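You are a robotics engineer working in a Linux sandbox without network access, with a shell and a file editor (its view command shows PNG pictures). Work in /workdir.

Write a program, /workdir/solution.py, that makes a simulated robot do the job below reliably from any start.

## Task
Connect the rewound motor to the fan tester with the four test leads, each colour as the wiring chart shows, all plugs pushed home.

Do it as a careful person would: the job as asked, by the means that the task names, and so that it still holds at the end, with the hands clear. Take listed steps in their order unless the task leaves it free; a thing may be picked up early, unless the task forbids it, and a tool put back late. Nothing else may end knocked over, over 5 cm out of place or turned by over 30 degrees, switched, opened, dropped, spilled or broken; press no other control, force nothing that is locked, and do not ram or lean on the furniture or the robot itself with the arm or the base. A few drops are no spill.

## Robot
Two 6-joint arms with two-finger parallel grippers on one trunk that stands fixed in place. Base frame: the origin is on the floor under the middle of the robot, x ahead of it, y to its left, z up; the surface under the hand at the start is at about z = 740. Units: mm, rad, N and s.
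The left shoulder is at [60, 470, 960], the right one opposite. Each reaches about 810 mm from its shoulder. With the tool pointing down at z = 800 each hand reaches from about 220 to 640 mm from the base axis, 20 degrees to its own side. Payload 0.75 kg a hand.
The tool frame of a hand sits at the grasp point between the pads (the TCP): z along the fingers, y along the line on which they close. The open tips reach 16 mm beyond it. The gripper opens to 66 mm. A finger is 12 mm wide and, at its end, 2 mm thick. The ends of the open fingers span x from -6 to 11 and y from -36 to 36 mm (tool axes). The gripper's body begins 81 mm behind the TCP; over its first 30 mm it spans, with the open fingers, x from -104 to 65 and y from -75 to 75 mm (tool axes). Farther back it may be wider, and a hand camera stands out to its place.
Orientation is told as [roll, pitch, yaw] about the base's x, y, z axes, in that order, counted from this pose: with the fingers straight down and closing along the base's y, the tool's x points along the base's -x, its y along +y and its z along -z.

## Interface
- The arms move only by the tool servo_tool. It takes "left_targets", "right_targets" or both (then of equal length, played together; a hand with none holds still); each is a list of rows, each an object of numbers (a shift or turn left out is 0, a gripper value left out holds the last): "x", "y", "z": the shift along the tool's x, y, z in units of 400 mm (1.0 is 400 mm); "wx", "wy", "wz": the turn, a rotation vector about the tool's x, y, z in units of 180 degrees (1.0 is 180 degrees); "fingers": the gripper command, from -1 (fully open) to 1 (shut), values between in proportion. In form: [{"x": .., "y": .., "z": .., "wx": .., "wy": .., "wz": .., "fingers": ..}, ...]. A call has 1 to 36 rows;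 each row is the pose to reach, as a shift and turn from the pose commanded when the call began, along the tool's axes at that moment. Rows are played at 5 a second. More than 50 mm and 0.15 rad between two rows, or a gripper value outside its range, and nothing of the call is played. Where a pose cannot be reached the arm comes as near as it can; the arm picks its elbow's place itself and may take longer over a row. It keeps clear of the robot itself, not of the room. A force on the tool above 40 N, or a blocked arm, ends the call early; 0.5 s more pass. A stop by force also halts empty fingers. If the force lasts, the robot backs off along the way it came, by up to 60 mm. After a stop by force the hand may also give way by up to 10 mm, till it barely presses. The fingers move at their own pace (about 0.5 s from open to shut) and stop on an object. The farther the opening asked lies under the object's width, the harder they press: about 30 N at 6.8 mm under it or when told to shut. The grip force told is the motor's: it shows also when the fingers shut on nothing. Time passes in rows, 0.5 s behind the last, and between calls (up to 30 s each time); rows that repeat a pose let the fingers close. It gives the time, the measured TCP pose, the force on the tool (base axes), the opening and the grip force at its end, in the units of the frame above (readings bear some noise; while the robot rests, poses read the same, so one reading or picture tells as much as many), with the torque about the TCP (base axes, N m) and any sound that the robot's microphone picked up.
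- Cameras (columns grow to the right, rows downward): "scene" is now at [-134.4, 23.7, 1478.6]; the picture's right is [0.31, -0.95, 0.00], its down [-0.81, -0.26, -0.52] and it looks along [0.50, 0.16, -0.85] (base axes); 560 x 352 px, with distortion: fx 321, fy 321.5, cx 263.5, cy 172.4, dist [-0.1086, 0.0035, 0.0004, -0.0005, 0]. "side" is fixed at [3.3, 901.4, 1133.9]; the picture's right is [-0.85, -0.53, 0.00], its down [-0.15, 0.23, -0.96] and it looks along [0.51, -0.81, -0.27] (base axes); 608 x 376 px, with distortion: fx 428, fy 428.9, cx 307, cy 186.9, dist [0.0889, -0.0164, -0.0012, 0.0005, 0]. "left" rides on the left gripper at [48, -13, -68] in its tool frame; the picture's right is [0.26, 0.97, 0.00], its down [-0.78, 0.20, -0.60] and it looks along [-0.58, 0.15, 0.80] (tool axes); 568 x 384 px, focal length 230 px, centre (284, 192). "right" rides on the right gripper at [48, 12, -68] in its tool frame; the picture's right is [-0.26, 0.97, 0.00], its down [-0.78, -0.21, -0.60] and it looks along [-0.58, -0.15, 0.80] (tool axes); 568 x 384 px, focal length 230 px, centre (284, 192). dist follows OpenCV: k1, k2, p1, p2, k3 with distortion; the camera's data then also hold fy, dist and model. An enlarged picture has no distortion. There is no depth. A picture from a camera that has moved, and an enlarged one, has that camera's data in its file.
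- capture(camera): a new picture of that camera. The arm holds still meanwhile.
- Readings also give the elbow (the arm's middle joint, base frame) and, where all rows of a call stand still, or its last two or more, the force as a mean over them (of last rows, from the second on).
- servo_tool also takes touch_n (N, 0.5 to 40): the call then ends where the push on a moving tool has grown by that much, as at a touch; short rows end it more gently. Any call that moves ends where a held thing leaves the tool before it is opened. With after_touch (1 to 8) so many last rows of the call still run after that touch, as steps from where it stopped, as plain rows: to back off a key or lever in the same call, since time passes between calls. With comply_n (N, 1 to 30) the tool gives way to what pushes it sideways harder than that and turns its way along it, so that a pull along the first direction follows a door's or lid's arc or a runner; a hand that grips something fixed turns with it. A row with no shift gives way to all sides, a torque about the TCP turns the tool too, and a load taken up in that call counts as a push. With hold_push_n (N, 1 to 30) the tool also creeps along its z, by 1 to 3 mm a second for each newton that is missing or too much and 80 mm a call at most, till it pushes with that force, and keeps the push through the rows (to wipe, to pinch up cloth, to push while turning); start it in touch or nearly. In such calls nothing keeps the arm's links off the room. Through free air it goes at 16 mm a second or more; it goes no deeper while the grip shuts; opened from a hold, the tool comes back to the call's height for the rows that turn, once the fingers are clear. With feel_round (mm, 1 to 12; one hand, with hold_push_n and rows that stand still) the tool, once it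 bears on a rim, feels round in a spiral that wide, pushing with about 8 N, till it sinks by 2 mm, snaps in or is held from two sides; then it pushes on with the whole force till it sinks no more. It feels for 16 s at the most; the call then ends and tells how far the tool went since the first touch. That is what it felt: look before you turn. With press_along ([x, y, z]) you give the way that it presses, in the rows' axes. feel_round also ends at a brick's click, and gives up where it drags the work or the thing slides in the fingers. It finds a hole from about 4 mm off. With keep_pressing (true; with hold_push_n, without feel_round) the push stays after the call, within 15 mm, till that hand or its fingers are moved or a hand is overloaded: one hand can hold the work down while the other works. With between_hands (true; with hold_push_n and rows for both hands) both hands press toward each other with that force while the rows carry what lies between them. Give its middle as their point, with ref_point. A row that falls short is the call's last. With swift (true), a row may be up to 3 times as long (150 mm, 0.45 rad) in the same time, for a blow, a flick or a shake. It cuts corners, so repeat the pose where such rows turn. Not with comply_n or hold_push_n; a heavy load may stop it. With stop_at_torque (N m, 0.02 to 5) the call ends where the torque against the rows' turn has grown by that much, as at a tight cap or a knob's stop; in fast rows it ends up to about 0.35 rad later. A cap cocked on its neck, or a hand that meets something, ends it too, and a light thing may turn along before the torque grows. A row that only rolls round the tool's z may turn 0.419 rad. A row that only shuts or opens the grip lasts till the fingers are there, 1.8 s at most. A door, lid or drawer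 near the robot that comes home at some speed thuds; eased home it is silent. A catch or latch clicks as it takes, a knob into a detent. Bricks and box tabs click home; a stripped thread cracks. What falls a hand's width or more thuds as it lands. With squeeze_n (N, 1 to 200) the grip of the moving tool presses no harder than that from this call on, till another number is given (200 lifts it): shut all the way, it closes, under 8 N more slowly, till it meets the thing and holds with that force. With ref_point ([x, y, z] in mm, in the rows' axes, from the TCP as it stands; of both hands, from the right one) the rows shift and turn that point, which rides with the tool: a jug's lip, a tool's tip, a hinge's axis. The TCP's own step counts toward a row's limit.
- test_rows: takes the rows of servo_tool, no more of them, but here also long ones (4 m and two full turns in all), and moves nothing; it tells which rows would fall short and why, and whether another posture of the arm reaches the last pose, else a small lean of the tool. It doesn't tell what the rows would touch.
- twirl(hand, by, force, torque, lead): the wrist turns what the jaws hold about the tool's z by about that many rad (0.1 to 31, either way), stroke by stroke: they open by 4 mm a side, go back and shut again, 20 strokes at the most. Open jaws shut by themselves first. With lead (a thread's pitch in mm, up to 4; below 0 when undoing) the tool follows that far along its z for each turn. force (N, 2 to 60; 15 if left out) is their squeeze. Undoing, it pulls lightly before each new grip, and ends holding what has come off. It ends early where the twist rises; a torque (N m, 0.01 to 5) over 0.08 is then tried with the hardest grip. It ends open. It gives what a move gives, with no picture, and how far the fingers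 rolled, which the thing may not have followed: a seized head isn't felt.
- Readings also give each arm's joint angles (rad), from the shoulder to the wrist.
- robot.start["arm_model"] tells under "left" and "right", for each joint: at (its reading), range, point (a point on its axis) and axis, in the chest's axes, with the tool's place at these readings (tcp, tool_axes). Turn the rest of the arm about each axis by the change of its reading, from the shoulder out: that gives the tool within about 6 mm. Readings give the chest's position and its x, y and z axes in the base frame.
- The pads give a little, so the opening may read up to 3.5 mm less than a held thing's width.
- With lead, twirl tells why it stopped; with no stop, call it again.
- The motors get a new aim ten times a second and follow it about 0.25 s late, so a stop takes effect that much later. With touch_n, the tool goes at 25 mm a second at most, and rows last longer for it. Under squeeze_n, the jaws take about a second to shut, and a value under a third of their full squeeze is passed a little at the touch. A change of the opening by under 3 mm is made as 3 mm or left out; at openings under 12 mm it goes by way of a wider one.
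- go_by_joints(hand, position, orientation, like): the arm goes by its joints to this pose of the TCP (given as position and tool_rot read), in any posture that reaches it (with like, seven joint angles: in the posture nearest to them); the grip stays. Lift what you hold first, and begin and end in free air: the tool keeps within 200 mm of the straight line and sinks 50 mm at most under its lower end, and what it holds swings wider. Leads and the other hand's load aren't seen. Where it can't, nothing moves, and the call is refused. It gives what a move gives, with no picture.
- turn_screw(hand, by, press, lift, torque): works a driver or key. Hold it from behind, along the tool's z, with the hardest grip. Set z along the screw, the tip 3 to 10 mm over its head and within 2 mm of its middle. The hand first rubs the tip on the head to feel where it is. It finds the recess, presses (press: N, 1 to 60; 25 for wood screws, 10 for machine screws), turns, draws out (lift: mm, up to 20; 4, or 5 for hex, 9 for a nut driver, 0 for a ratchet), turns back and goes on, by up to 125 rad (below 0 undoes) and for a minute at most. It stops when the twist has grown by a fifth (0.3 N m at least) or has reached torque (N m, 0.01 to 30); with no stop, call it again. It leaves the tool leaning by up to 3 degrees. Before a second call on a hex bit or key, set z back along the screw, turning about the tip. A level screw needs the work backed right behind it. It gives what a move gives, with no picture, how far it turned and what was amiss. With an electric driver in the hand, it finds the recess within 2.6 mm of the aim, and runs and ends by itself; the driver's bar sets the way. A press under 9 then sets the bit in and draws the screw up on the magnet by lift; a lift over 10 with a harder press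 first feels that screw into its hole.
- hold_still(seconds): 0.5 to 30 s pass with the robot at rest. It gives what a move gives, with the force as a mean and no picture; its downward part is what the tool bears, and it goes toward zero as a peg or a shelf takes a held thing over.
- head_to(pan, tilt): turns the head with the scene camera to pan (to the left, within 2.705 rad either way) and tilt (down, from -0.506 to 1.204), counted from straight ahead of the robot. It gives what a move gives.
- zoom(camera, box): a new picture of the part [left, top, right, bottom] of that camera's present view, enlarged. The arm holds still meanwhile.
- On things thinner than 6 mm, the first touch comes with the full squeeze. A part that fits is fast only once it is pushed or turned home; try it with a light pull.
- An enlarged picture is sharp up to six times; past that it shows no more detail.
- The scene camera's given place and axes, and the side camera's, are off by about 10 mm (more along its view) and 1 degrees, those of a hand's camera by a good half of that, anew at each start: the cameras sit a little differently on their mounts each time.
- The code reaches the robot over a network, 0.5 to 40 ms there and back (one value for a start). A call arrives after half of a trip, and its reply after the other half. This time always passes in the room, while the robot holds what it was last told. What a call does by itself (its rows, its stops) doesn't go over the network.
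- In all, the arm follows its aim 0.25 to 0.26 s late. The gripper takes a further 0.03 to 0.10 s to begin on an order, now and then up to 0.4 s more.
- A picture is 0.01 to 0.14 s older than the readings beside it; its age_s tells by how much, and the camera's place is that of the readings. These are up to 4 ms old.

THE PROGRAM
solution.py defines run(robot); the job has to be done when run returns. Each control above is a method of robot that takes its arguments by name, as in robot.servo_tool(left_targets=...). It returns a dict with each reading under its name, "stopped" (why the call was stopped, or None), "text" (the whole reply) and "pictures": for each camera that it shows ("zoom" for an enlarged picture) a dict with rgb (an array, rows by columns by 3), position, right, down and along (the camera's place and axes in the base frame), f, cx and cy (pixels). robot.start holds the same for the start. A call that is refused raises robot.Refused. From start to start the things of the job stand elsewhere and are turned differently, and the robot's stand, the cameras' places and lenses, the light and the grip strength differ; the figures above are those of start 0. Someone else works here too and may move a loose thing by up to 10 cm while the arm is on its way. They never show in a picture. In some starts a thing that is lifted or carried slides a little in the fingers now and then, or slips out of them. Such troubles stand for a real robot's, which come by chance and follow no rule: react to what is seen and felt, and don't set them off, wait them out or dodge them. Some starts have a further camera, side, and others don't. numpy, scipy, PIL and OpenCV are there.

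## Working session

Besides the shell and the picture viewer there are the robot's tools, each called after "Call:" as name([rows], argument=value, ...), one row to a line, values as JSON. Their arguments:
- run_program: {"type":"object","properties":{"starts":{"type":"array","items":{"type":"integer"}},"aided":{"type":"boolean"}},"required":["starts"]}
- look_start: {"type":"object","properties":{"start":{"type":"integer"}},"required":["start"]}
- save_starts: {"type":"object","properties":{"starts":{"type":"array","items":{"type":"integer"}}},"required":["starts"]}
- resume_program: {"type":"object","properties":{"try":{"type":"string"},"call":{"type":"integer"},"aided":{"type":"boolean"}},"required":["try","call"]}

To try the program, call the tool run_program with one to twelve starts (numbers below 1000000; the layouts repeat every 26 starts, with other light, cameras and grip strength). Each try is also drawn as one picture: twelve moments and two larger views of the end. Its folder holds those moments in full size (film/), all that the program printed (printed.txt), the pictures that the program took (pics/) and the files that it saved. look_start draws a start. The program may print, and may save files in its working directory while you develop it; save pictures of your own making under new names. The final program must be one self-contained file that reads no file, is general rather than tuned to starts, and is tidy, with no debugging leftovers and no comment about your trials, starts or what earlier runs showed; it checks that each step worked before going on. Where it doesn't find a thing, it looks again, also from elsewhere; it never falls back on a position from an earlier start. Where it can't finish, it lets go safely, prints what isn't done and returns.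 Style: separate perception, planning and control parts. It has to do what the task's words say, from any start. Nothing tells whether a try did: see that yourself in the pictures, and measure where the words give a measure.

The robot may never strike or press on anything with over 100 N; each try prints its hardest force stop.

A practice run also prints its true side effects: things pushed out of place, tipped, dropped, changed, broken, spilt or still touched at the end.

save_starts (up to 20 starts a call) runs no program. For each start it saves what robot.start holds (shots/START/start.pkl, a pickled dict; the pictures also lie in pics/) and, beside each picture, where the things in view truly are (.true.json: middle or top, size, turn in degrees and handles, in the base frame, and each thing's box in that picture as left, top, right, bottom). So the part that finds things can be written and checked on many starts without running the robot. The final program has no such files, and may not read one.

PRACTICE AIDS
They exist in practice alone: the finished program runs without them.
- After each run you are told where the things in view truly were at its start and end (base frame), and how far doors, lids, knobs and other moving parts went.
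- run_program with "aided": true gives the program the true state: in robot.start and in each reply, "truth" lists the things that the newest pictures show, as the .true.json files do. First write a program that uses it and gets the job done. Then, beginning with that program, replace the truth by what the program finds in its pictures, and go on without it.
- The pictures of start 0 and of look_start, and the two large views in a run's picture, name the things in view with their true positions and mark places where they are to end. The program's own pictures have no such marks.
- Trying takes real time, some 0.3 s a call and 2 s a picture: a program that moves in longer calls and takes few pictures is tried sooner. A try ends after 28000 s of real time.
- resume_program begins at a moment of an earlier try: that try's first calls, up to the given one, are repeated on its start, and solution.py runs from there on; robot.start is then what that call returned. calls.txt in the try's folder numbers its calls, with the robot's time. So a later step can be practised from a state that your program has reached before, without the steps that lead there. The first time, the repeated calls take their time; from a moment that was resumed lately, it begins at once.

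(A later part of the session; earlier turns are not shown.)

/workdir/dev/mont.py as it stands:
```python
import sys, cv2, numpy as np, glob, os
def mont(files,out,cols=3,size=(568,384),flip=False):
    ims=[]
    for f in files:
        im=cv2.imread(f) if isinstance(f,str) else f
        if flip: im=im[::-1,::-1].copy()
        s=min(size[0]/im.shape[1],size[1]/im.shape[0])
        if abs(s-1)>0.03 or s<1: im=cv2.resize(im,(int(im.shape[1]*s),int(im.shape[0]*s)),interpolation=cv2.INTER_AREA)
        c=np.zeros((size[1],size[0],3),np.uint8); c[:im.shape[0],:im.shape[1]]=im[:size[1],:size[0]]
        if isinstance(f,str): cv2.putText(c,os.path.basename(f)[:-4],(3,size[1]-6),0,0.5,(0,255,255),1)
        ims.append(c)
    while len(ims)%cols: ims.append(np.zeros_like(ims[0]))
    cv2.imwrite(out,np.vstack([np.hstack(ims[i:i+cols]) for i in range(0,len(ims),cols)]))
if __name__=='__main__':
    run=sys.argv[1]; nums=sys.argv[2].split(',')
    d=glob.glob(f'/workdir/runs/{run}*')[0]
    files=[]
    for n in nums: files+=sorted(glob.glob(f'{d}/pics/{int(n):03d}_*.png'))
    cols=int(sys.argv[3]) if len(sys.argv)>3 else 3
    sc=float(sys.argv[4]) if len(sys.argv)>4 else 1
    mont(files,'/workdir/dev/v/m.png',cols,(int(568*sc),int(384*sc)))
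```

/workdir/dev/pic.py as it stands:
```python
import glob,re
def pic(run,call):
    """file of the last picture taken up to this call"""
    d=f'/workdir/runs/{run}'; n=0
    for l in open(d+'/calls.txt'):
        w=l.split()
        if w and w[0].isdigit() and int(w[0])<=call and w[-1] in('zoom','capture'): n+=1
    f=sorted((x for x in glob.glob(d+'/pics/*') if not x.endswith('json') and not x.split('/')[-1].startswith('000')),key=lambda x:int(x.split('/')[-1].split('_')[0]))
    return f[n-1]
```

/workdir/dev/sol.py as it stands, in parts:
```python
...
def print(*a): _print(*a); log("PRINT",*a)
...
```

Call:
run_program(starts=[10406,10407,10408,10409,10410,10412,10413,10414,10415,10416,10417,10418])

```text
start 10406: the program ran to its end; ended at 862 s after 590 calls; force stops 0; side effects: none; picture: runs/071_start10406/film.png
truly, at the start (base frame, mm): yellow test lead middle [379.0, 145.0, 743.0]; yellow test plug middle [427.0, 413.0, 746.0], turned -36.0 degrees; yellow test plug middle [331.0, -123.0, 746.0], turned -43.0 degrees; black test lead middle [505.0, 158.0, 743.0]; black test plug middle [543.0, 415.0, 746.0], turned -107.0 degrees; black test plug middle [454.0, -94.0, 746.0], turned 178.0 degrees; red test lead middle [442.0, 22.0, 743.0]; red test plug middle [449.0, 294.0, 746.0], turned -127.0 degrees; red test plug middle [443.0, -249.0, 746.0], turned -38.0 degrees; blue test lead middle [495.0, 18.0, 743.0]; blue test plug middle [493.0, 274.0, 746.0], turned -133.0 degrees; blue test plug middle [503.0, -240.0, 746.0], turned -21.0 degrees; fan tester middle [580.0, -60.0, 815.0], turned -93.0 degrees; cabin fan rotor middle [387.0, -424.0, 754.0], turned -50.0 degrees; rewound motor middle [605.0, 182.0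, 805.0], turned -97.0 degrees
truly, at the end (base frame, mm): yellow test lead middle [372.0, 44.0, 760.0]; yellow test plug middle [511.0, 124.0, 788.0], turned -95.0 degrees; yellow test plug middle [501.0, -79.0, 788.0], turned -94.0 degrees; black test lead middle [411.0, 156.0, 759.0]; black test plug middle [522.0, 215.0, 788.0], turned -96.0 degrees; black test plug middle [504.0, 13.0, 788.0], turned 88.0 degrees; red test lead middle [420.0, 74.0, 757.0]; red test plug middle [529.0, 261.0, 788.0], turned -95.0 degrees; red test plug middle [499.0, -125.0, 788.0], turned -94.0 degrees; blue test lead middle [412.0, 36.0, 761.0]; blue test plug middle [516.0, 170.0, 788.0], turned -96.0 degrees; blue test plug middle [502.0, -33.0, 788.0], turned -93.0 degrees; knurled thumb screw middle [342.0, -572.0, 757.0], turned -90.0 degrees; knurled thumb screw middle [388.0, -572.0, 757.0], turned -90.0 degrees; cabin fan rotor middle [387.0, -424.0, 754.0], turned -50.0 degrees; cabin fan rear guard middle [570.0, -510.0, 762.0], turned -78.0 degrees
All eight plugs are home, as the wiring chart shows.

start 10407: the program ran to its end; ended at 889 s after 578 calls; force stops 0; side effects: none; picture: runs/071_start10407/film.png
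truly, at the start (base frame, mm): yellow test lead middle [254.0, 100.0, 743.0]; yellow test plug middle [294.0, 369.0, 746.0], turned -25.0 degrees; black test lead middle [261.0, 24.0, 743.0]; black test plug middle [226.0, 281.0, 746.0], turned -81.0 degrees; black test plug middle [289.0, -231.0, 746.0], turned -11.0 degrees; red test lead middle [341.0, 87.0, 744.0]; red test plug middle [377.0, 350.0, 746.0], turned -87.0 degrees; red test plug middle [352.0, -133.0, 749.0], turned -26.0 degrees; blue test lead middle [341.0, -48.0, 743.0]; blue test plug middle [349.0, 210.0, 746.0], turned 161.0 degrees; blue test plug middle [320.0, -303.0, 746.0], turned -11.0 degrees; rewound motor middle [507.0, 118.0, 805.0], turned -90.0 degrees; fan tester middle [503.0, -128.0, 815.0], turned -103.0 degrees; wiring chart middle [713.0, 5.0, 928.0], turned -93.0 degrees
truly, at the end (base frame, mm): yellow test lead middle [290.0, -12.0, 760.0]; yellow test plug middle [421.0, 50.0, 788.0], turned -89.0 degrees; yellow test plug middle [422.0, -139.0, 788.0], turned 72.0 degrees; black test lead middle [300.0, 52.0, 761.0]; black test plug middle [420.0, 142.0, 788.0], turned -88.0 degrees; black test plug middle [439.0, -49.0, 788.0], turned 82.0 degrees; red test lead middle [311.0, 8.0, 757.0]; red test plug middle [421.0, 188.0, 788.0], turned -87.0 degrees; red test plug middle [413.0, -185.0, 788.0], turned -103.0 degrees; blue test lead middle [316.0, -25.0, 760.0]; blue test plug middle [420.0, 96.0, 788.0], turned -89.0 degrees; blue test plug middle [431.0, -95.0, 788.0], turned -101.0 degrees; knurled thumb screw middle [288.0, -622.0, 757.0], turned -90.0 degrees; knurled thumb screw middle [242.0, -622.0, 757.0], turned -90.0 degrees; cabin fan rotor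 middle [287.0, -474.0, 754.0], turned -50.0 degrees; cabin fan rear guard middle [470.0, -560.0, 762.0], turned -78.0 degrees
All eight plugs are home, as the wiring chart shows.

start 10408: the program ran to its end; ended at 914 s after 585 calls; force stops 0; side effects: none; picture: runs/071_start10408/film.png
truly, at the start (base frame, mm): yellow test lead middle [247.0, 47.0, 743.0]; yellow test plug middle [252.0, 319.0, 746.0], turned -27.0 degrees; yellow test plug middle [242.0, -225.0, 746.0], turned -33.0 degrees; black test lead middle [298.0, 52.0, 743.0]; black test plug middle [319.0, 312.0, 746.0], turned -101.0 degrees; black test plug middle [279.0, -207.0, 746.0], turned -32.0 degrees; red test lead middle [399.0, 137.0, 743.0]; red test plug middle [397.0, 409.0, 746.0], turned -109.0 degrees; red test plug middle [403.0, -133.0, 746.0], turned -1.0 degrees; blue test lead middle [364.0, 59.0, 743.0]; blue test plug middle [446.0, 298.0, 746.0], turned -158.0 degrees; blue test plug middle [337.0, -197.0, 746.0], turned -46.0 degrees; fan tester middle [550.0, -46.0, 815.0], turned -104.0 degrees; rewound motor middle [565.0, 212.0, 805.0], turned -79.0 degrees; cabin fan rotor middle [337.0, -374.0, 754.0], turned -50.0 degrees
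truly, at the end (base frame, mm): yellow test lead middle [342.0, 54.0, 762.0]; yellow test plug middle [490.0, 130.0, 788.0], turned -79.0 degrees; yellow test plug middle [467.0, -55.0, 788.0], turned -99.0 degrees; black test lead middle [349.0, 136.0, 762.0]; black test plug middle [474.0, 221.0, 788.0], turned 98.0 degrees; black test plug middle [486.0, 34.0, 788.0], turned 79.0 degrees; red test lead middle [354.0, 91.0, 758.0]; red test plug middle [467.0, 266.0, 788.0], turned -77.0 degrees; red test plug middle [458.0, -101.0, 788.0], turned -103.0 degrees; blue test lead middle [353.0, 98.0, 760.0]; blue test plug middle [482.0, 176.0, 788.0], turned -79.0 degrees; blue test plug middle [476.0, -11.0, 788.0], turned -109.0 degrees; knurled thumb screw middle [292.0, -522.0, 757.0], turned -90.0 degrees; knurled thumb screw middle [338.0, -522.0, 757.0], turned -90.0 degrees; cabin fan rotor middle [337.0, -374.0, 754.0], turned -50.0 degrees; cabin fan rear guard middle [520.0, -460.0, 762.0], turned -78.0 degrees
All eight plugs are home, as the wiring chart shows.

start 10409: the program ran to its end; ended at 922 s after 631 calls; force stops 0; side effects: none; picture: runs/071_start10409/film.png
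truly, at the start (base frame, mm): yellow test lead middle [223.0, 33.0, 743.0]; yellow test plug middle [212.0, 304.0, 746.0], turned -23.0 degrees; yellow test plug middle [233.0, -239.0, 746.0], turned -30.0 degrees; black test lead middle [307.0, -45.0, 744.0]; black test plug middle [296.0, 210.0, 746.0], turned -101.0 degrees; black test plug middle [300.0, -297.0, 746.0], turned -35.0 degrees; red test lead middle [292.0, 16.0, 743.0]; red test plug middle [313.0, 285.0, 746.0], turned -110.0 degrees; red test plug middle [269.0, -248.0, 746.0], turned -71.0 degrees; blue test lead middle [419.0, -77.0, 743.0]; blue test plug middle [366.0, 178.0, 746.0], turned -139.0 degrees; blue test plug middle [476.0, -330.0, 746.0], turned -5.0 degrees; fan tester middle [528.0, -116.0, 815.0], turned -92.0 degrees; rewound motor middle [527.0, 141.0, 805.0], turned -89.0 degrees; wiring chart middle [725.0, -85.0, 928.0], turned -91.0 degrees; cabin fan rotor middle [287.0, -474.0, 754.0], turned -50.0 degrees
truly, at the end (base frame, mm): yellow test lead middle [309.0, -26.0, 761.0]; yellow test plug middle [440.0, 74.0, 788.0], turned -95.0 degrees; yellow test plug middle [449.0, -136.0, 788.0], turned -93.0 degrees; black test lead middle [318.0, 63.0, 761.0]; black test plug middle [439.0, 166.0, 788.0], turned 88.0 degrees; black test plug middle [452.0, -44.0, 788.0], turned -94.0 degrees; red test lead middle [350.0, 15.0, 756.0]; red test plug middle [440.0, 211.0, 788.0], turned -87.0 degrees; red test plug middle [447.0, -182.0, 788.0], turned -94.0 degrees; blue test lead middle [319.0, 8.0, 759.0]; blue test plug middle [440.0, 120.0, 788.0], turned -88.0 degrees; blue test plug middle [449.0, -90.0, 788.0], turned 90.0 degrees; knurled thumb screw middle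 [288.0, -622.0, 757.0], turned -90.0 degrees; cabin fan rotor middle [287.0, -474.0, 754.0], turned -50.0 degrees; knurled thumb screw middle [242.0, -622.0, 757.0], turned -90.0 degrees; cabin fan rear guard middle [470.0, -560.0, 762.0], turned -78.0 degrees
Setback: the fingers did not get astride the blue plug.
All eight plugs are home, as the wiring chart shows.

start 10410: the program ran to its end; ended at 801 s after 525 calls; force stops 0; side effects: none; picture: runs/071_start10410/film.png
truly, at the start (base frame, mm): yellow test lead middle [297.0, 197.0, 743.0]; yellow test plug middle [294.0, 469.0, 746.0], turned -25.0 degrees; yellow test plug middle [301.0, -75.0, 746.0], turned -32.0 degrees; black test lead middle [328.0, 57.0, 743.0]; black test plug middle [347.0, 317.0, 746.0], turned -100.0 degrees; black test plug middle [310.0, -201.0, 746.0], turned -32.0 degrees; red test lead middle [396.0, 124.0, 743.0]; red test plug middle [400.0, 397.0, 746.0], turned -121.0 degrees; red test plug middle [394.0, -147.0, 746.0], turned -24.0 degrees; blue test lead middle [481.0, 44.0, 743.0]; blue test plug middle [426.0, 299.0, 746.0], turned -139.0 degrees; blue test plug middle [539.0, -209.0, 746.0], turned -5.0 degrees; fan tester middle [588.0, -11.0, 815.0], turned -86.0 degrees; rewound motor middle [571.0, 236.0, 805.0], turned -79.0 degrees; cabin fan rotor middle [337.0, -374.0, 754.0], turned -50.0 degrees
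truly, at the end (base frame, mm): yellow test lead middle [369.0, 53.0, 761.0]; yellow test plug middle [499.0, 152.0, 788.0], turned -78.0 degrees; yellow test plug middle [512.0, -39.0, 788.0], turned -86.0 degrees; black test lead middle [364.0, 136.0, 762.0]; black test plug middle [482.0, 243.0, 788.0], turned 99.0 degrees; black test plug middle [505.0, 53.0, 788.0], turned 95.0 degrees; red test lead middle [393.0, 89.0, 757.0]; red test plug middle [474.0, 288.0, 788.0], turned -77.0 degrees; red test plug middle [515.0, -85.0, 788.0], turned -88.0 degrees; blue test lead middle [374.0, 96.0, 759.0]; blue test plug middle [491.0, 198.0, 788.0], turned -78.0 degrees; blue test plug middle [509.0, 7.0, 788.0], turned -87.0 degrees; knurled thumb screw middle [338.0, -522.0, 757.0], turned -90.0 degrees; knurled thumb screw middle [292.0, -522.0, 757.0], turned -90.0 degrees; cabin fan rotor middle [337.0, -374.0, 754.0], turned -50.0 degrees; cabin fan rear guard middle [520.0, -460.0, 762.0], turned -78.0 degrees
All eight plugs are home, as the wiring chart shows.

start 10412: the program ran to its end; ended at 940 s after 628 calls; force stops 0; side effects: none; picture: runs/071_start10412/film.png
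truly, at the start (base frame, mm): yellow test lead middle [291.0, 76.0, 743.0]; yellow test plug middle [282.0, 348.0, 746.0], turned -23.0 degrees; yellow test plug middle [301.0, -196.0, 746.0], turned -30.0 degrees; black test lead middle [352.0, 2.0, 743.0]; black test plug middle [349.0, 262.0, 746.0], turned -95.0 degrees; black test plug middle [356.0, -258.0, 746.0], turned -27.0 degrees; red test lead middle [388.0, 128.0, 743.0]; red test plug middle [380.0, 401.0, 746.0], turned -119.0 degrees; red test plug middle [399.0, -142.0, 746.0], turned -22.0 degrees; blue test lead middle [449.0, 18.0, 743.0]; blue test plug middle [431.0, 278.0, 746.0], turned -147.0 degrees; blue test plug middle [471.0, -241.0, 746.0], turned -13.0 degrees; rewound motor middle [559.0, 168.0, 805.0], turned -74.0 degrees; fan tester middle [539.0, -79.0, 815.0], turned -88.0 degrees
truly, at the end (base frame, mm): yellow test lead middle [345.0, 5.0, 761.0]; yellow test plug middle [491.0, 83.0, 788.0], turned -79.0 degrees; yellow test plug middle [460.0, -105.0, 788.0], turned -90.0 degrees; black test lead middle [335.0, 74.0, 761.0]; black test plug middle [469.0, 172.0, 788.0], turned 102.0 degrees; black test plug middle [458.0, -13.0, 788.0], turned -89.0 degrees; red test lead middle [354.0, 25.0, 756.0]; red test plug middle [458.0, 216.0, 788.0], turned -73.0 degrees; red test plug middle [463.0, -151.0, 788.0], turned -89.0 degrees; blue test lead middle [343.0, 23.0, 760.0]; blue test plug middle [481.0, 127.0, 788.0], turned -75.0 degrees; blue test plug middle [459.0, -59.0, 788.0], turned -89.0 degrees; knurled thumb screw middle [292.0, -572.0, 757.0], turned -90.0 degrees; knurled thumb screw middle [338.0, -572.0, 757.0], turned -90.0 degrees; cabin fan rotor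 middle [337.0, -424.0, 754.0], turned -50.0 degrees; cabin fan rear guard middle [520.0, -510.0, 762.0], turned -78.0 degrees
All eight plugs are home, as the wiring chart shows.

start 10413: the program ran to its end; ended at 930 s after 613 calls; force stops 0; side effects: none; picture: runs/071_start10413/film.png
truly, at the start (base frame, mm): yellow test lead middle [346.0, 61.0, 743.0]; yellow test plug middle [338.0, 332.0, 746.0], turned -24.0 degrees; yellow test plug middle [354.0, -211.0, 746.0], turned -31.0 degrees; black test lead middle [415.0, 13.0, 743.0]; black test plug middle [391.0, 268.0, 746.0], turned -51.0 degrees; black test plug middle [405.0, -239.0, 746.0], turned 48.0 degrees; red test lead middle [420.0, 101.0, 743.0]; red test plug middle [440.0, 371.0, 746.0], turned -106.0 degrees; red test plug middle [416.0, -165.0, 751.0], turned 146.0 degrees; blue test lead middle [495.0, 84.0, 743.0]; blue test plug middle [525.0, 343.0, 746.0], turned -158.0 degrees; blue test plug middle [469.0, -174.0, 746.0], turned -24.0 degrees; fan tester middle [586.0, -82.0, 815.0], turned -96.0 degrees; rewound motor middle [608.0, 168.0, 805.0], turned -93.0 degrees
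truly, at the end (base frame, mm): yellow test lead middle [377.0, 24.0, 760.0]; yellow test plug middle [518.0, 105.0, 788.0], turned 87.0 degrees; yellow test plug middle [505.0, -97.0, 788.0], turned -97.0 degrees; black test lead middle [400.0, 73.0, 758.0]; black test plug middle [523.0, 196.0, 788.0], turned -91.0 degrees; black test plug middle [514.0, -6.0, 788.0], turned -102.0 degrees; red test lead middle [415.0, 57.0, 758.0]; red test plug middle [526.0, 242.0, 788.0], turned -91.0 degrees; red test plug middle [500.0, -143.0, 788.0], turned -98.0 degrees; blue test lead middle [392.0, 71.0, 758.0]; blue test plug middle [520.0, 150.0, 788.0], turned -92.0 degrees; blue test plug middle [509.0, -52.0, 788.0], turned 88.0 degrees; knurled thumb screw middle [342.0, -572.0, 757.0], turned -90.0 degrees; knurled thumb screw middle [388.0, -572.0, 757.0], turned -90.0 degrees; cabin fan rotor middle [387.0, -424.0, 754.0], turned -50.0 degrees; cabin fan rear guard middle [570.0, -510.0, 762.0], turned -78.0 degrees
All eight plugs are home, as the wiring chart shows.

start 10414: the program ran to its end; ended at 884 s after 575 calls; force stops 0; side effects: none; picture: runs/071_start10414/film.png
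truly, at the start (base frame, mm): yellow test lead middle [271.0, 167.0, 743.0]; yellow test plug middle [279.0, 438.0, 746.0], turned -27.0 degrees; yellow test plug middle [262.0, -105.0, 746.0], turned -34.0 degrees; black test lead middle [367.0, 40.0, 744.0]; black test plug middle [354.0, 296.0, 746.0], turned -30.0 degrees; black test plug middle [352.0, -211.0, 746.0], turned 175.0 degrees; red test lead middle [381.0, 137.0, 742.0]; red test plug middle [364.0, 408.0, 746.0], turned -119.0 degrees; red test plug middle [401.0, -131.0, 746.0], turned 46.0 degrees; blue test lead middle [364.0, 52.0, 744.0]; blue test plug middle [420.0, 306.0, 746.0], turned -83.0 degrees; blue test plug middle [316.0, -203.0, 746.0], turned -75.0 degrees; fan tester middle [571.0, -14.0, 815.0], turned -82.0 degrees; rewound motor middle [576.0, 239.0, 805.0], turned -88.0 degrees; cabin fan rotor middle [337.0, -374.0, 754.0], turned -50.0 degrees
truly, at the end (base frame, mm): yellow test lead middle [360.0, 56.0, 761.0]; yellow test plug middle [491.0, 167.0, 788.0], turned 91.0 degrees; yellow test plug middle [496.0, -48.0, 788.0], turned -79.0 degrees; black test lead middle [363.0, 139.0, 760.0]; black test plug middle [489.0, 259.0, 788.0], turned -81.0 degrees; black test plug middle [484.0, 43.0, 788.0], turned -83.0 degrees; red test lead middle [407.0, 101.0, 757.0]; red test plug middle [487.0, 305.0, 788.0], turned -80.0 degrees; red test plug middle [503.0, -94.0, 788.0], turned -83.0 degrees; blue test lead middle [366.0, 97.0, 760.0]; blue test plug middle [489.0, 213.0, 788.0], turned 91.0 degrees; blue test plug middle [490.0, -3.0, 788.0], turned -83.0 degrees; knurled thumb screw middle [338.0, -522.0, 757.0], turned -90.0 degrees; knurled thumb screw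 middle [292.0, -522.0, 757.0], turned -90.0 degrees; cabin fan rotor middle [337.0, -374.0, 754.0], turned -50.0 degrees; cabin fan rear guard middle [520.0, -460.0, 762.0], turned -78.0 degrees
Setback: the red lead came along with the black plug.
All eight plugs are home, as the wiring chart shows.

start 10415: the program ran to its end; ended at 823 s after 545 calls; force stops 0; side effects: none; picture: runs/071_start10415/film.png
truly, at the start (base frame, mm): yellow test lead middle [326.0, 161.0, 743.0]; yellow test plug middle [365.0, 430.0, 746.0], turned -4.0 degrees; yellow test plug middle [280.0, -106.0, 746.0], turned -15.0 degrees; black test lead middle [294.0, 82.0, 743.0]; black test plug middle [274.0, 342.0, 746.0], turned 6.0 degrees; black test plug middle [344.0, -173.0, 746.0], turned 177.0 degrees; red test lead middle [373.0, 40.0, 743.0]; red test plug middle [368.0, 313.0, 746.0], turned -121.0 degrees; red test plug middle [381.0, -231.0, 746.0], turned -18.0 degrees; blue test lead middle [429.0, 92.0, 743.0]; blue test plug middle [422.0, 353.0, 746.0], turned -149.0 degrees; blue test plug middle [440.0, -167.0, 746.0], turned -16.0 degrees; fan tester middle [555.0, -73.0, 815.0], turned -98.0 degrees; rewound motor middle [575.0, 176.0, 805.0], turned -96.0 degrees; cabin fan rotor middle [337.0, -424.0, 754.0], turned -50.0 degrees
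truly, at the end (base frame, mm): yellow test lead middle [347.0, 46.0, 761.0]; yellow test plug middle [482.0, 117.0, 788.0], turned -95.0 degrees; yellow test plug middle [473.0, -84.0, 788.0], turned 75.0 degrees; black test lead middle [361.0, 121.0, 761.0]; black test plug middle [491.0, 209.0, 788.0], turned -95.0 degrees; black test plug middle [487.0, 6.0, 788.0], turned -99.0 degrees; red test lead middle [384.0, 72.0, 757.0]; red test plug middle [497.0, 254.0, 788.0], turned -94.0 degrees; red test plug middle [467.0, -130.0, 788.0], turned -100.0 degrees; blue test lead middle [358.0, 78.0, 759.0]; blue test plug middle [486.0, 163.0, 788.0], turned -95.0 degrees; blue test plug middle [480.0, -39.0, 788.0], turned -99.0 degrees; knurled thumb screw middle [338.0, -572.0, 757.0], turned -90.0 degrees; knurled thumb screw middle [292.0, -572.0, 757.0], turned -90.0 degrees; cabin fan rotor middle [337.0, -424.0, 754.0], turned -50.0 degrees; cabin fan rear guard middle [520.0, -510.0, 762.0], turned -78.0 degrees
All eight plugs are home, as the wiring chart shows.

start 10416: the program ran to its end; ended at 1110 s after 716 calls; force stops 1, the hardest at 40 N; side effects: none; picture: runs/071_start10416/film.png
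truly, at the start (base frame, mm): yellow test lead middle [248.0, 92.0, 743.0]; yellow test plug middle [252.0, 364.0, 746.0], turned -26.0 degrees; yellow test plug middle [245.0, -180.0, 746.0], turned -33.0 degrees; black test lead middle [407.0, 56.0, 743.0]; black test plug middle [342.0, 308.0, 746.0], turned 0.0 degrees; black test plug middle [479.0, -192.0, 747.0], turned -72.0 degrees; red test lead middle [462.0, 4.0, 743.0]; red test plug middle [452.0, 277.0, 746.0], turned -122.0 degrees; red test plug middle [474.0, -267.0, 746.0], turned 27.0 degrees; blue test lead middle [357.0, 50.0, 743.0]; blue test plug middle [419.0, 303.0, 746.0], turned 174.0 degrees; blue test plug middle [322.0, -206.0, 746.0], turned -13.0 degrees; fan tester middle [590.0, -26.0, 815.0], turned -94.0 degrees; rewound motor middle [578.0, 211.0, 805.0], turned -92.0 degrees; cabin fan rotor middle [337.0, -374.0, 754.0], turned -50.0 degrees
truly, at the end (base frame, mm): yellow test lead middle [363.0, 56.0, 761.0]; yellow test plug middle [490.0, 145.0, 788.0], turned -91.0 degrees; yellow test plug middle [509.0, -48.0, 788.0], turned -91.0 degrees; black test lead middle [401.0, 138.0, 763.0]; black test plug middle [493.0, 237.0, 788.0], turned -89.0 degrees; black test plug middle [512.0, 44.0, 788.0], turned 89.0 degrees; red test lead middle [402.0, 93.0, 756.0]; red test plug middle [494.0, 283.0, 788.0], turned -89.0 degrees; red test plug middle [508.0, -94.0, 788.0], turned -94.0 degrees; blue test lead middle [375.0, 92.0, 759.0]; blue test plug middle [492.0, 191.0, 788.0], turned -90.0 degrees; blue test plug middle [511.0, -2.0, 788.0], turned -93.0 degrees; knurled thumb screw middle [338.0, -522.0, 757.0], turned -90.0 degrees; knurled thumb screw middle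 [292.0, -522.0, 757.0], turned -90.0 degrees; cabin fan rotor middle [337.0, -374.0, 754.0], turned -50.0 degrees; cabin fan rear guard middle [520.0, -460.0, 762.0], turned -78.0 degrees
Setback: the red plug lies the other way round.
Setback: the red plug has to be taken anew to reach its socket.
Setback: the red plug lies the other way round.
Setback: the red plug can't be taken as it lies.
All eight plugs are home, as the wiring chart shows.

start 10417: the program ran to its end; ended at 834 s after 559 calls; force stops 0; side effects: none; picture: runs/071_start10417/film.png
truly, at the start (base frame, mm): yellow test lead middle [342.0, 93.0, 743.0]; yellow test plug middle [336.0, 365.0, 746.0], turned -24.0 degrees; yellow test plug middle [349.0, -178.0, 746.0], turned -31.0 degrees; black test lead middle [383.0, 159.0, 743.0]; black test plug middle [404.0, 419.0, 746.0], turned -101.0 degrees; black test plug middle [364.0, -99.0, 746.0], turned -32.0 degrees; red test lead middle [423.0, 106.0, 743.0]; red test plug middle [438.0, 379.0, 746.0], turned -123.0 degrees; red test plug middle [412.0, -165.0, 746.0], turned -26.0 degrees; blue test lead middle [517.0, 148.0, 743.0]; blue test plug middle [515.0, 409.0, 746.0], turned -151.0 degrees; blue test plug middle [522.0, -111.0, 746.0], turned -17.0 degrees; fan tester middle [622.0, -9.0, 815.0], turned -89.0 degrees; cabin fan rotor middle [387.0, -374.0, 754.0], turned -50.0 degrees
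truly, at the end (base frame, mm): yellow test lead middle [405.0, 83.0, 761.0]; yellow test plug middle [536.0, 177.0, 788.0], turned -97.0 degrees; yellow test plug middle [543.0, -33.0, 788.0], turned -88.0 degrees; black test lead middle [420.0, 173.0, 760.0]; black test plug middle [548.0, 268.0, 788.0], turned -96.0 degrees; black test plug middle [543.0, 59.0, 788.0], turned 91.0 degrees; red test lead middle [458.0, 122.0, 756.0]; red test plug middle [554.0, 314.0, 788.0], turned -96.0 degrees; red test plug middle [543.0, -79.0, 788.0], turned 101.0 degrees; blue test lead middle [422.0, 133.0, 759.0]; blue test plug middle [542.0, 223.0, 788.0], turned -96.0 degrees; blue test plug middle [543.0, 13.0, 788.0], turned 91.0 degrees; knurled thumb screw middle [342.0, -522.0, 757.0], turned -90.0 degrees; knurled thumb screw middle [388.0, -522.0, 757.0], turned -90.0 degrees; cabin fan rotor middle [387.0, -374.0, 754.0], turned -50.0 degrees; cabin fan rear guard middle [570.0, -460.0, 762.0], turned -78.0 degrees
Setback: the blue plug is not where it was seen.
All eight plugs are home, as the wiring chart shows.

start 10418: the program ran to its end; ended at 755 s after 514 calls; force stops 0; side effects: none; picture: runs/071_start10418/film.png
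truly, at the start (base frame, mm): yellow test lead middle [358.0, 157.0, 743.0]; yellow test plug middle [414.0, 420.0, 746.0], turned -66.0 degrees; yellow test plug middle [307.0, -102.0, 746.0], turned -159.0 degrees; black test lead middle [354.0, 8.0, 743.0]; black test plug middle [411.0, 256.0, 746.0], turned -114.0 degrees; black test plug middle [328.0, -245.0, 746.0], turned -71.0 degrees; red test lead middle [404.0, 12.0, 743.0]; red test plug middle [438.0, 283.0, 746.0], turned -131.0 degrees; red test plug middle [374.0, -257.0, 746.0], turned -23.0 degrees; blue test lead middle [478.0, 15.0, 743.0]; blue test plug middle [482.0, 276.0, 746.0], turned -152.0 degrees; blue test plug middle [477.0, -244.0, 746.0], turned -18.0 degrees; fan tester middle [582.0, -71.0, 815.0], turned -87.0 degrees; rewound motor middle [597.0, 190.0, 805.0], turned -80.0 degrees; cabin fan rotor middle [387.0, -424.0, 754.0], turned -50.0 degrees
truly, at the end (base frame, mm): yellow test lead middle [384.0, 26.0, 762.0]; yellow test plug middle [523.0, 108.0, 788.0], turned -76.0 degrees; yellow test plug middle [505.0, -98.0, 788.0], turned -84.0 degrees; black test lead middle [380.0, 68.0, 761.0]; black test plug middle [509.0, 199.0, 788.0], turned -79.0 degrees; black test plug middle [500.0, -6.0, 788.0], turned -88.0 degrees; red test lead middle [408.0, 41.0, 756.0]; red test plug middle [501.0, 244.0, 788.0], turned -78.0 degrees; red test plug middle [507.0, -144.0, 788.0], turned -89.0 degrees; blue test lead middle [385.0, 36.0, 759.0]; blue test plug middle [515.0, 153.0, 788.0], turned -79.0 degrees; blue test plug middle [502.0, -52.0, 788.0], turned -89.0 degrees; knurled thumb screw middle [342.0, -572.0, 757.0], turned -90.0 degrees; knurled thumb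 screw middle [388.0, -572.0, 757.0], turned -90.0 degrees; cabin fan rotor middle [387.0, -424.0, 754.0], turned -50.0 degrees; cabin fan rear guard middle [570.0, -510.0, 762.0], turned -78.0 degrees
All eight plugs are home, as the wiring chart shows.
```

```bash
cd /workdir/dev; python3 summ.py 071_start10416 071_start10414 071_start10417 | cut -c1-260; python3 summ.py 071 | grep -c SNAP; python3 summ.py 071 | grep -c ' NO '; grep -n -E '^(CHOICE|sight|direction|SEEN|TROUBLE|refit|lying red|lay aside|   stopped)' ../runs/071_start10416/log.txt | cut -c1-170 | sed -n 30,110p
```

```text
== 071_start10414
  blu/m l t20 r-10 s0 @56 a(-0 -1 0) sw12 w12 i5/12 z1 p1 e3(-0.1 0.3)>(7.2 0.2 -0.3) SNAP F5 n9 d6
  bla/m l t20 r0 s0 @116 a(-1 -1 1) sw15 w13 lay aside ([354.7 302.6 740.4] 90.98) <<Setback: the red lead came along with the black plug.>>
  red/m l t20 r0 s0 @157 a(1 -0 0) sw12 w12 i10/12 z1 p1 e4(0.1 0.6)>(6.9 0.2 -0.0) SNAP F5 n10 d7
  red/t r t25 r10 s0 @216 a(-2 -1 0) sw12 w12 i5/12 z-0 p5 e2(-0.5 -0.5)>(7.2 0.5 -0.2) SNAP F4 n9 d6
  bla/m l t25 r0 s0 @273 a(-0 -2 0) sw13 w12 i10/12 z1 p6 e2(0.3 0.2)>(6.6 0.1 0.2) SNAP F6 n12 d6
  bla/t l t30 r5 s0 @333
  bla/t l t30 r15 s0 @337
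  bla/t r t30 r0 s0 @340 a(-2 2 0) sw12 w12 i10/7 z-1 p9 e4(0.4 0.4)>(7.2 0.1 0.5) SNAP F3 n7 d6
  blu/t r t30 r0 s0 @402 a(-0 0 1) sw13 w12 i5/12 z0 p9 e3(-0.3 0.3)>(7.4 0.2 0.4) SNAP F4 n7 d5
  yel/m l t30 r5 s0 @459 a(-1 -2 0) sw12 w12 i5/12 z0 p10 e2(-0.0 -0.2)>(7.3 -0.2 -0.0) SNAP F5 n9 d5
  yel/t r t25 r-5 s0 @514 a(0 -1 0) sw12 w12 i0/12 z0 p5 e2(-0.4 0.3)>(6.4 0.2 -0.5) SNAP F6 n13 d6 <<All eight plugs are home, as the wiring chart shows.>>
== 071_start10416
  blu/m l t20 r-10 s0 @58 a(0 -2 0) sw13 w12 i0/12 z0 p-1 e1(-0.5 0.2)>(7.1 0.0 -0.3) SNAP F4 n10 d7
  bla/t r t15 r-10 s180 TOW0 @115 a(-0 1 0) sw13 w12 lay aside ([368.  -80.  746.5] -71.25)
  bla/t l t25 r15 s15 @153 a(0 1 1) sw14 w12 i-10/12 z-0 p6 e1(-0.6 0.8)>(7.0 -0.5 -0.7) SNAP F4 n6 d5
  bla/m l t20 r0 s0 @206 a(-0 -2 1) sw13 w12 i5/12 z1 p1 e1(-0.2 0.4)>(6.8 0.3 -0.6) SNAP F5 n14 d10
  red/m l t20 r-20 s-30 @267 <<Setback: the red plug lies the other way round.>>
  red/m l t25 r-15 s-30 @280 a(-2 -1 6) a(-0 -3 12) a(-0 -2 2) sw21 w12 iNone lay aside ([388.  280.  746.5] 63.87) <<Setback: the red plug has to be taken anew to reach its socket.>>
  red/t r t25 r10 s15 @336 a(-2 1 1) sw20 w12 i5/12 z-0 p6 e2(-0.1 -0.4)>(7.8 -0.0 -0.4) SNAP F3 n7 d6
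  red/m l t20 r0 s0 @393 <<Setback: the red plug lies the other way round.>>
  red/m l t15 r0 s0 @407
  red/m l t15 r0 s0 @411
  red/m l t15 r0 s0 @415
  red/m l t15 r0 s0 @419
  red/m l t15 r0 s0 @423 <<Setback: the red plug can't be taken as it lies.>>
  red/m l t-15 r0 s0 TOW28 @428 a(1 0 0) sw2 w2 lay aside ([388.  340.  746.5] 78.53)
  red/m l t20 r0 s0 @465 a(-1 -2 1) sw13 w12 i5/12 z1 p0 e3(-0.7 0.7)>(6.9 -0.0 -0.5) SNAP F4 n6 d5
  blu/t r t30 r0 s0 @520 a(0 -0 1) sw13 w12 i10/12 z0 p10 e2(-0.2 -0.0)>(7.6 0.0 0.1) [STOP the force on the tool passed its  561] NO F4 n4 d4
  RESEAT blue tester call 569 z-1 p2 SNAP F5 n9 d4
  yel/m l t20 r15 s15 @601 a(-0 -3 1) sw15 w12 i0/12 z0 p0 e4(0.1 -0.0)>(7.8 0.2 -0.4) SNAP F5 n10 d7
  yel/t r t25 r-20 s-15 @660 a(-2 1 1) sw16 w12 i0/12 z0 p5 e3(0.3 0.1)>(7.2 -0.0 -0.4) SNAP F5 n9 d6 <<All eight plugs are home, as the wiring chart shows.>>
== 071_start10417
  blu/t r t30 r-10 s180 TOW28 @52 <<Setback: the blue plug is not where it was seen.>>
  blu/t r t35 r-10 s165 TOW0 @62 a(-0 1 2) sw13 w12 lay aside ([397.    0.  746.5] -104.30)
  blu/t l t35 r0 s0 @100 a(1 3 2) sw13 w12 i-15/12 z-1 p15 e3(0.3 0.8)>(7.1 -0.3 0.6) SNAP F3 n8 d7
  blu/m l t15 r-20 s-15 @157 a(0 -0 1) sw14 w12 i0/12 z0 p-4 e6(0.8 0.1)>(6.8 -0.0 -0.4) SNAP F6 n14 d8
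  bla/t l t25 r5 s0 @222 a(0 3 2) sw13 w12 i-15/12 z0 p5 e6(0.2 0.2)>(7.5 -0.5 -0.3) SNAP F3 n6 d6
  red/t r t25 r5 s0 @280 a(-1 -0 1) sw13 w12 i10/12 z0 p6 e2(0.1 -0.2)>(7.5 0.1 0.3) SNAP F4 n6 d5
  red/m l t20 r0 s0 @332 a(-2 -2 1) sw13 w12 i0/12 z0 p1 e3(-0.1 -0.1)>(7.1 -0.3 -1.1) SNAP F3 n8 d6
  bla/m l t20 r0 s0 @388 a(-0 -1 1) sw13 w12 i0/12 z0 p1 e2(-0.3 -0.8)>(7.4 0.3 -0.7) SNAP F7 n14 d8
  yel/m l t20 r0 s0 @448 a(0 -1 1) sw13 w12 i0/12 z0 p1 e1(-0.2 -0.4)>(7.7 -0.1 -0.9) SNAP F3 n6 d5
  yel/t r t30 r0 s0 @497 a(-2 1 1) sw13 w12 i10/12 z-1 p10 e3(0.3 0.4)>(6.8 0.1 0.0) SNAP F5 n11 d6 <<All eight plugs are home, as the wiring chart shows.>>
96
1
197:refit [ 363.3 -103.5  739.7] [-129.9   -0.7   -0.2] 0.97 92
207:refit [ 363.9 -103.2  740.3] [-130.4   -0.5   -0.5] 0.95 80
254:lying red ((1.29 [454.5 275. ] 91.50) (1.29 [ 469. -289.] -86.50))
255:CHOICE black motor 0.00 (left 20.00 0.00 0.00 0.00 False) call 206
256:sight ((1.30 [2. 4. 0.] 0.00))
257:refit [339.9 314.8 740.3] [97.5  0.1  0.4] 0.95 79
259:direction -1.00 6.50 1.00
261:SEEN [ 4.1 -2.8 -6.2][0.  0.  1.5] 0.00
262:refit [340.  313.2 741.1] [97.5 -0.3  0.1] 0.99 104
264:direction -1.00 6.67 1.00
265:refit [339.9 313.2 742.1] [97.5 -0.3 -0.7] 1.00 97
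274:refit [339.6 313.2 742.8] [97.5  0.3 -0.7] 0.96 73
324:lying red ((1.29 [454.5 275. ] 94.00) (1.29 [ 469. -289.] -86.50))
325:CHOICE red motor 0.00 (left 20.00 -20.00 -30.00 0.00 False) call 267
326:sight ((1.25 [0.  2.5 0. ] -8.00))
327:refit [456.  277.4 740.9] [92.6 -1.2 -0.6] 0.94 163
329:direction -1.00 0.87 0.55
331:SEEN [ 2.3 -1.6 -5.6][ 0.   0.  -1.4] 0.00
332:refit [454.5 276.5 741.5] [92.7 -0.6 -0.8] 0.90 156
334:direction -1.00 0.00 0.71
335:TROUBLE the red plug lies the other way round call 273
341:lying red ((1.29 [ 469. -289.] -86.50) (1.29 [454.5 275. ] 91.50))
342:CHOICE red motor 0.00 (left 25.00 -15.00 -30.00 0.00 False) call 280
343:sight ((1.28 [0. 0. 0.] 2.00))
344:refit [456.5 278.1 740.7] [92.3 -0.4 -0.1] 0.89 146
346:direction -1.00 7.46 1.00
348:SEEN [ 3.1 -2.  -5.8][0.  0.  0.8] 0.00
349:refit [454.8 277.7 740.8] [92.2  0.7  0.2] 0.85 142
351:direction -1.00 6.93 1.00
352:refit [454.8 277.5 741.3] [93.7 -0.4 -2.6] 0.85 138
358:refit [455.2 279.1 740.8] [94.8  1.7 -4.1] 0.83 115
361:refit [454.5 278.1 741.1] [94.   1.1 -3.6] 0.86 135
367:refit [455.2 279.  740.5] [94.9  3.6 -4.3] 0.80 96
370:refit [455.3 278.  740.7] [93.9  2.7 -3.5] 0.83 140
377:refit [455.  277.6 742. ] [93.8  1.1 -2.2] 0.78 119
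387:TROUBLE the red plug has to be taken anew to reach its socket call 318
388:lay aside ([388.  280.  746.5] 63.87)
400:lying red ((1.29 [383.5 282.5] 67.00) (1.29 [ 466.  -257.5] -81.50))
401:CHOICE red tester 0.00 (right 25.00 10.00 15.00 0.00 False) call 336
402:sight ((1.30 [1. 1. 0.] 2.50))
403:refit [ 467.7 -256.   742.2] [-82.4  -0.   -0.5] 1.00 168
405:direction -1.00 6.55 1.00
407:SEEN [-1.2  1.9 -4.3][ 0.   0.  -0.9] 0.00
408:refit [ 466.1 -253.8  743. ] [-82.2   1.4  -1.1] 1.00 184
410:direction -1.00 6.46 1.00
411:refit [ 465.8 -253.4  744. ] [-82.6  -0.4  -1.3] 1.00 168
421:refit [ 466.2 -253.8  744.1] [-82.9  -0.7  -1.2] 1.00 141
465:lying red ((1.28 [386.  284.5] 74.00))
466:CHOICE red motor 0.00 (left 20.00 0.00 0.00 0.00 False) call 393
467:sight ((1.24 [ 1. -1.  0.] 5.50))
468:refit [387.8 286.3 741. ] [78.3 -0.  -0.2] 0.89 140
470:direction -1.00 6.52 1.00
472:SEEN [ 2.3 -1.2 -5.5][0.  0.  4.3] 0.00
473:refit [386.7 285.8 741.1] [78.6  1.8 -0.6] 0.92 151
475:direction -1.00 0.00 0.99
476:TROUBLE the red plug lies the other way round call 400
482:lying red ((1.29 [386.  284.5] 72.00))
483:CHOICE red motor 0.00 (left 15.00 0.00 0.00 0.00 False) call 407
484:sight ((1.25 [2.  0.5 0. ] 7.50))
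485:refit [387.9 286.  740.6] [78.3 -0.1  0.2] 0.96 158
487:direction -1.00 0.00 0.80
489:SEEN [ 2.  -1.4 -5.9][  -0.    -0.  -173.7] 0.00
490:CHOICE red motor 0.00 (left 15.00 0.00 0.00 0.00 False) call 411
491:sight ((1.16 [ 0.  -8.5  0. ] -178.75))
492:refit [385.3 273.3 741.7] [-101.5    0.9    0.1] 0.90 142
494:direction -1.00 0.00 1.00
496:SEEN [11.1  1.6 -4.8][  -0.    -0.  -179.7] 0.00
497:CHOICE red motor 0.00 (left 15.00 0.00 0.00 0.00 False) call 415
498:sight ((1.25 [1. 1. 0.] -1.52))
499:refit [387.  286.4 740.4] [78.7  1.6 -0. ] 0.98 158
501:direction -1.00 0.00 0.81
503:SEEN [ 2.  -0.6 -6.1][  -0.    -0.  -179.9] 0.00
504:CHOICE red motor 0.00 (left 15.00 0.00 0.00 0.00 False) call 419
505:sight ((1.17 [ -0.5 -10.5   0. ] 178.34))
506:refit [385.3 273.1 741.8] [-101.5    1.     0.1] 0.90 142
508:direction -1.00 0.00 1.00
510:SEEN [11.3  1.6 -4.7][  0.    0.  179.8] 0.00
511:CHOICE red motor 0.00 (left 15.00 0.00 0.00 0.00 False) call 423
512:TROUBLE the red plug can't be taken as it lies call 423
518:lying red ((1.29 [386.  284.5] 72.00))
519:CHOICE red motor 0.00 (left -15.00 0.00 0.00 28.00 True) call 428
```

View /workdir/runs/071_start10416/film.png

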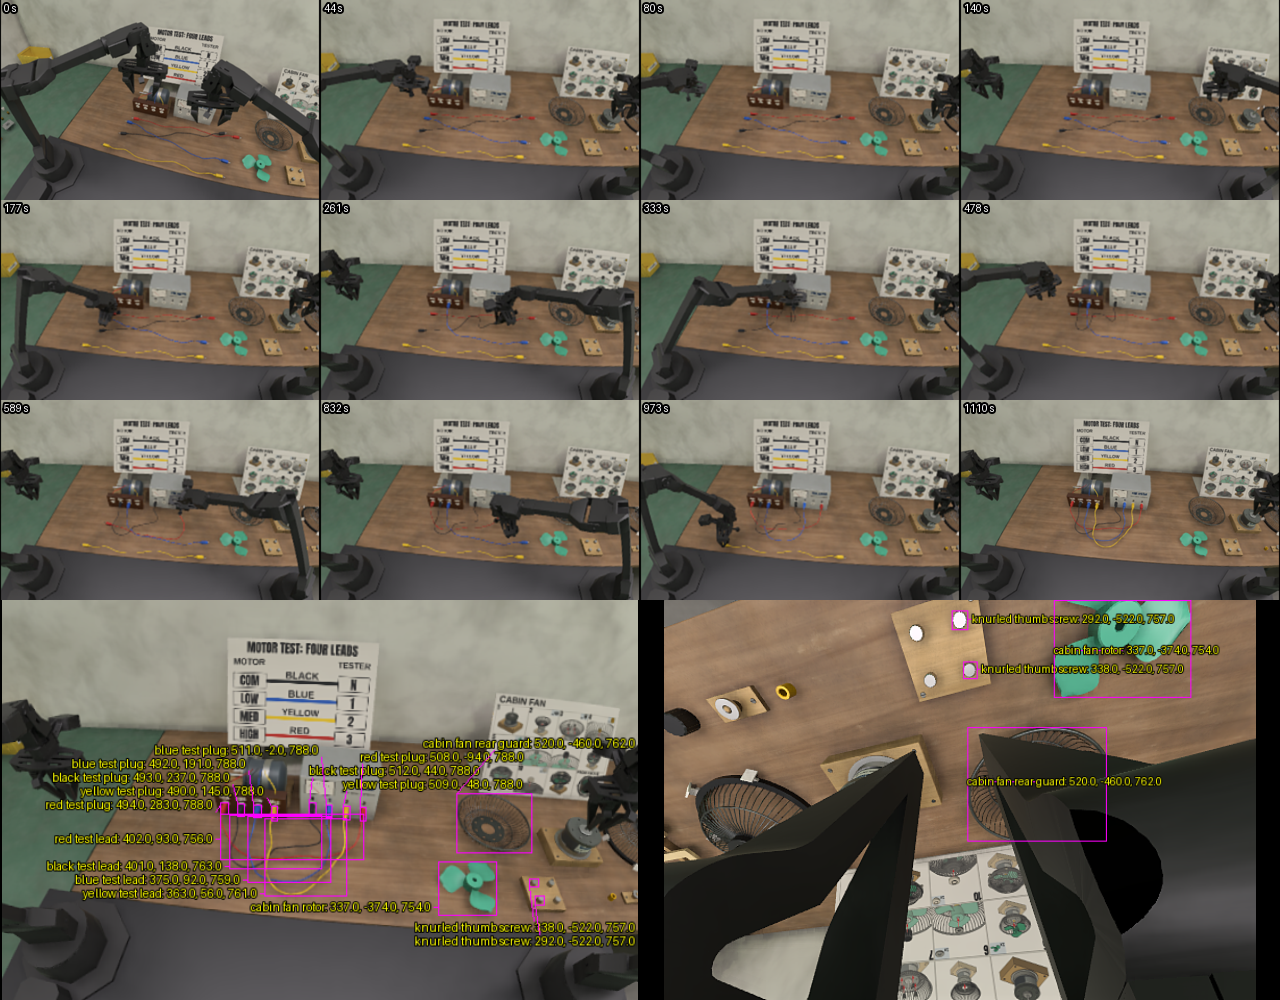

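```bash
cd /workdir/dev; grep -n -E 'd[0-9]+_plug' ../runs/071_start10416/log.txt | awk -F: '$1>326 && $1<495' | tr '\n' ' '; python3 - <<'P'
from pic import pic
from mont import mont
f=[pic('071_start10416',c) for c in (271,273,398,400,411,415)]
print(f)
mont(f,'v/a.jpg',3,(500,340))
P
grep -n -B8 -A12 'stopped' ../runs/071_start10416/log.txt | cut -c1-200
```

```text
328:      d060_plug 333:      d061_plug 345:      d062_plug 350:      d063_plug 353:      d064_plug 359:      d065_plug 362:      d066_plug 368:      d067_plug 371:      d068_plug 378:      d069_plug 404:      d072_plug 409:      d073_plug 412:      d074_plug 422:      d075_plug 469:      d085_plug 474:      d086_plug 486:      d087_plug 493:      d088_plug ['/workdir/runs/071_start10416/pics/305_zoom.png', '/workdir/runs/071_start10416/pics/307_zoom.png', '/workdir/runs/071_start10416/pics/437_zoom.png', '/workdir/runs/071_start10416/pics/440_zoom.png', '/workdir/runs/071_start10416/pics/451_zoom.png', '/workdir/runs/071_start10416/pics/456_zoom.png']
661-  enter 1.50 [2.3 0.1 0.1] [ -9.4 -11.4   1.1]
662-  enter 3.50 [ 3.5 -0.   0.1] [-6.1 -5.4  1.3]
663-  enter 5.50 [6.5 0.1 0.1] [-11.4 -11.6   0.6]
664-  enter 7.00 [7.6 0.  0.1] [-14.  -11.9   2.5]
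665-entered? [7.6 0.  0.1] [-14.  -11.9   2.5]
666-  press 3.00 15.77 [0. 0. 0.] [6.4 9.7 0.5]
667-  press 3.40 16.34 [ 0.5  1.1 -2.3] [-11.8 -14.8   0.8]
668-  press 3.57 16.70 [ 0.  -0.5 -2.2] [0.9 7.6 0.6]
669:   stopped: stopped in row 16 (right hand): the force on the tool passed its limit at 40 N (the readings are from after th call 561
670-  press 3.91 19.30 [-2.1  1.4 -9.4] [-3.6 -4.8 -3.3]
671-PUSH tester 1 right snap 0 F 3.91 strokes 4 travel 4.22
672-  slack [12.9 -1.6 10.9] [-3.6 -4.8 -3.3]
673-track tester 0 0.96 [-0.8 -4.2  0. ][0.  0.  1.4]
674-words 0.99 0.73 0.00
675-inspect blue 0.87
676-track motor 0 0.96 [-0. -0.  0.][0. 0. 0.]
677-track tester 0 0.96 [-0.  1.  0.][0. 0. 0.]
678-RESEAT blue tester call 569
679-      d121_high
680-lookout 0.94 [1.7 1.1 0.3][2.1 0.2 0.2] 0.71 68
681-words 0.99 0.71 0.00
```

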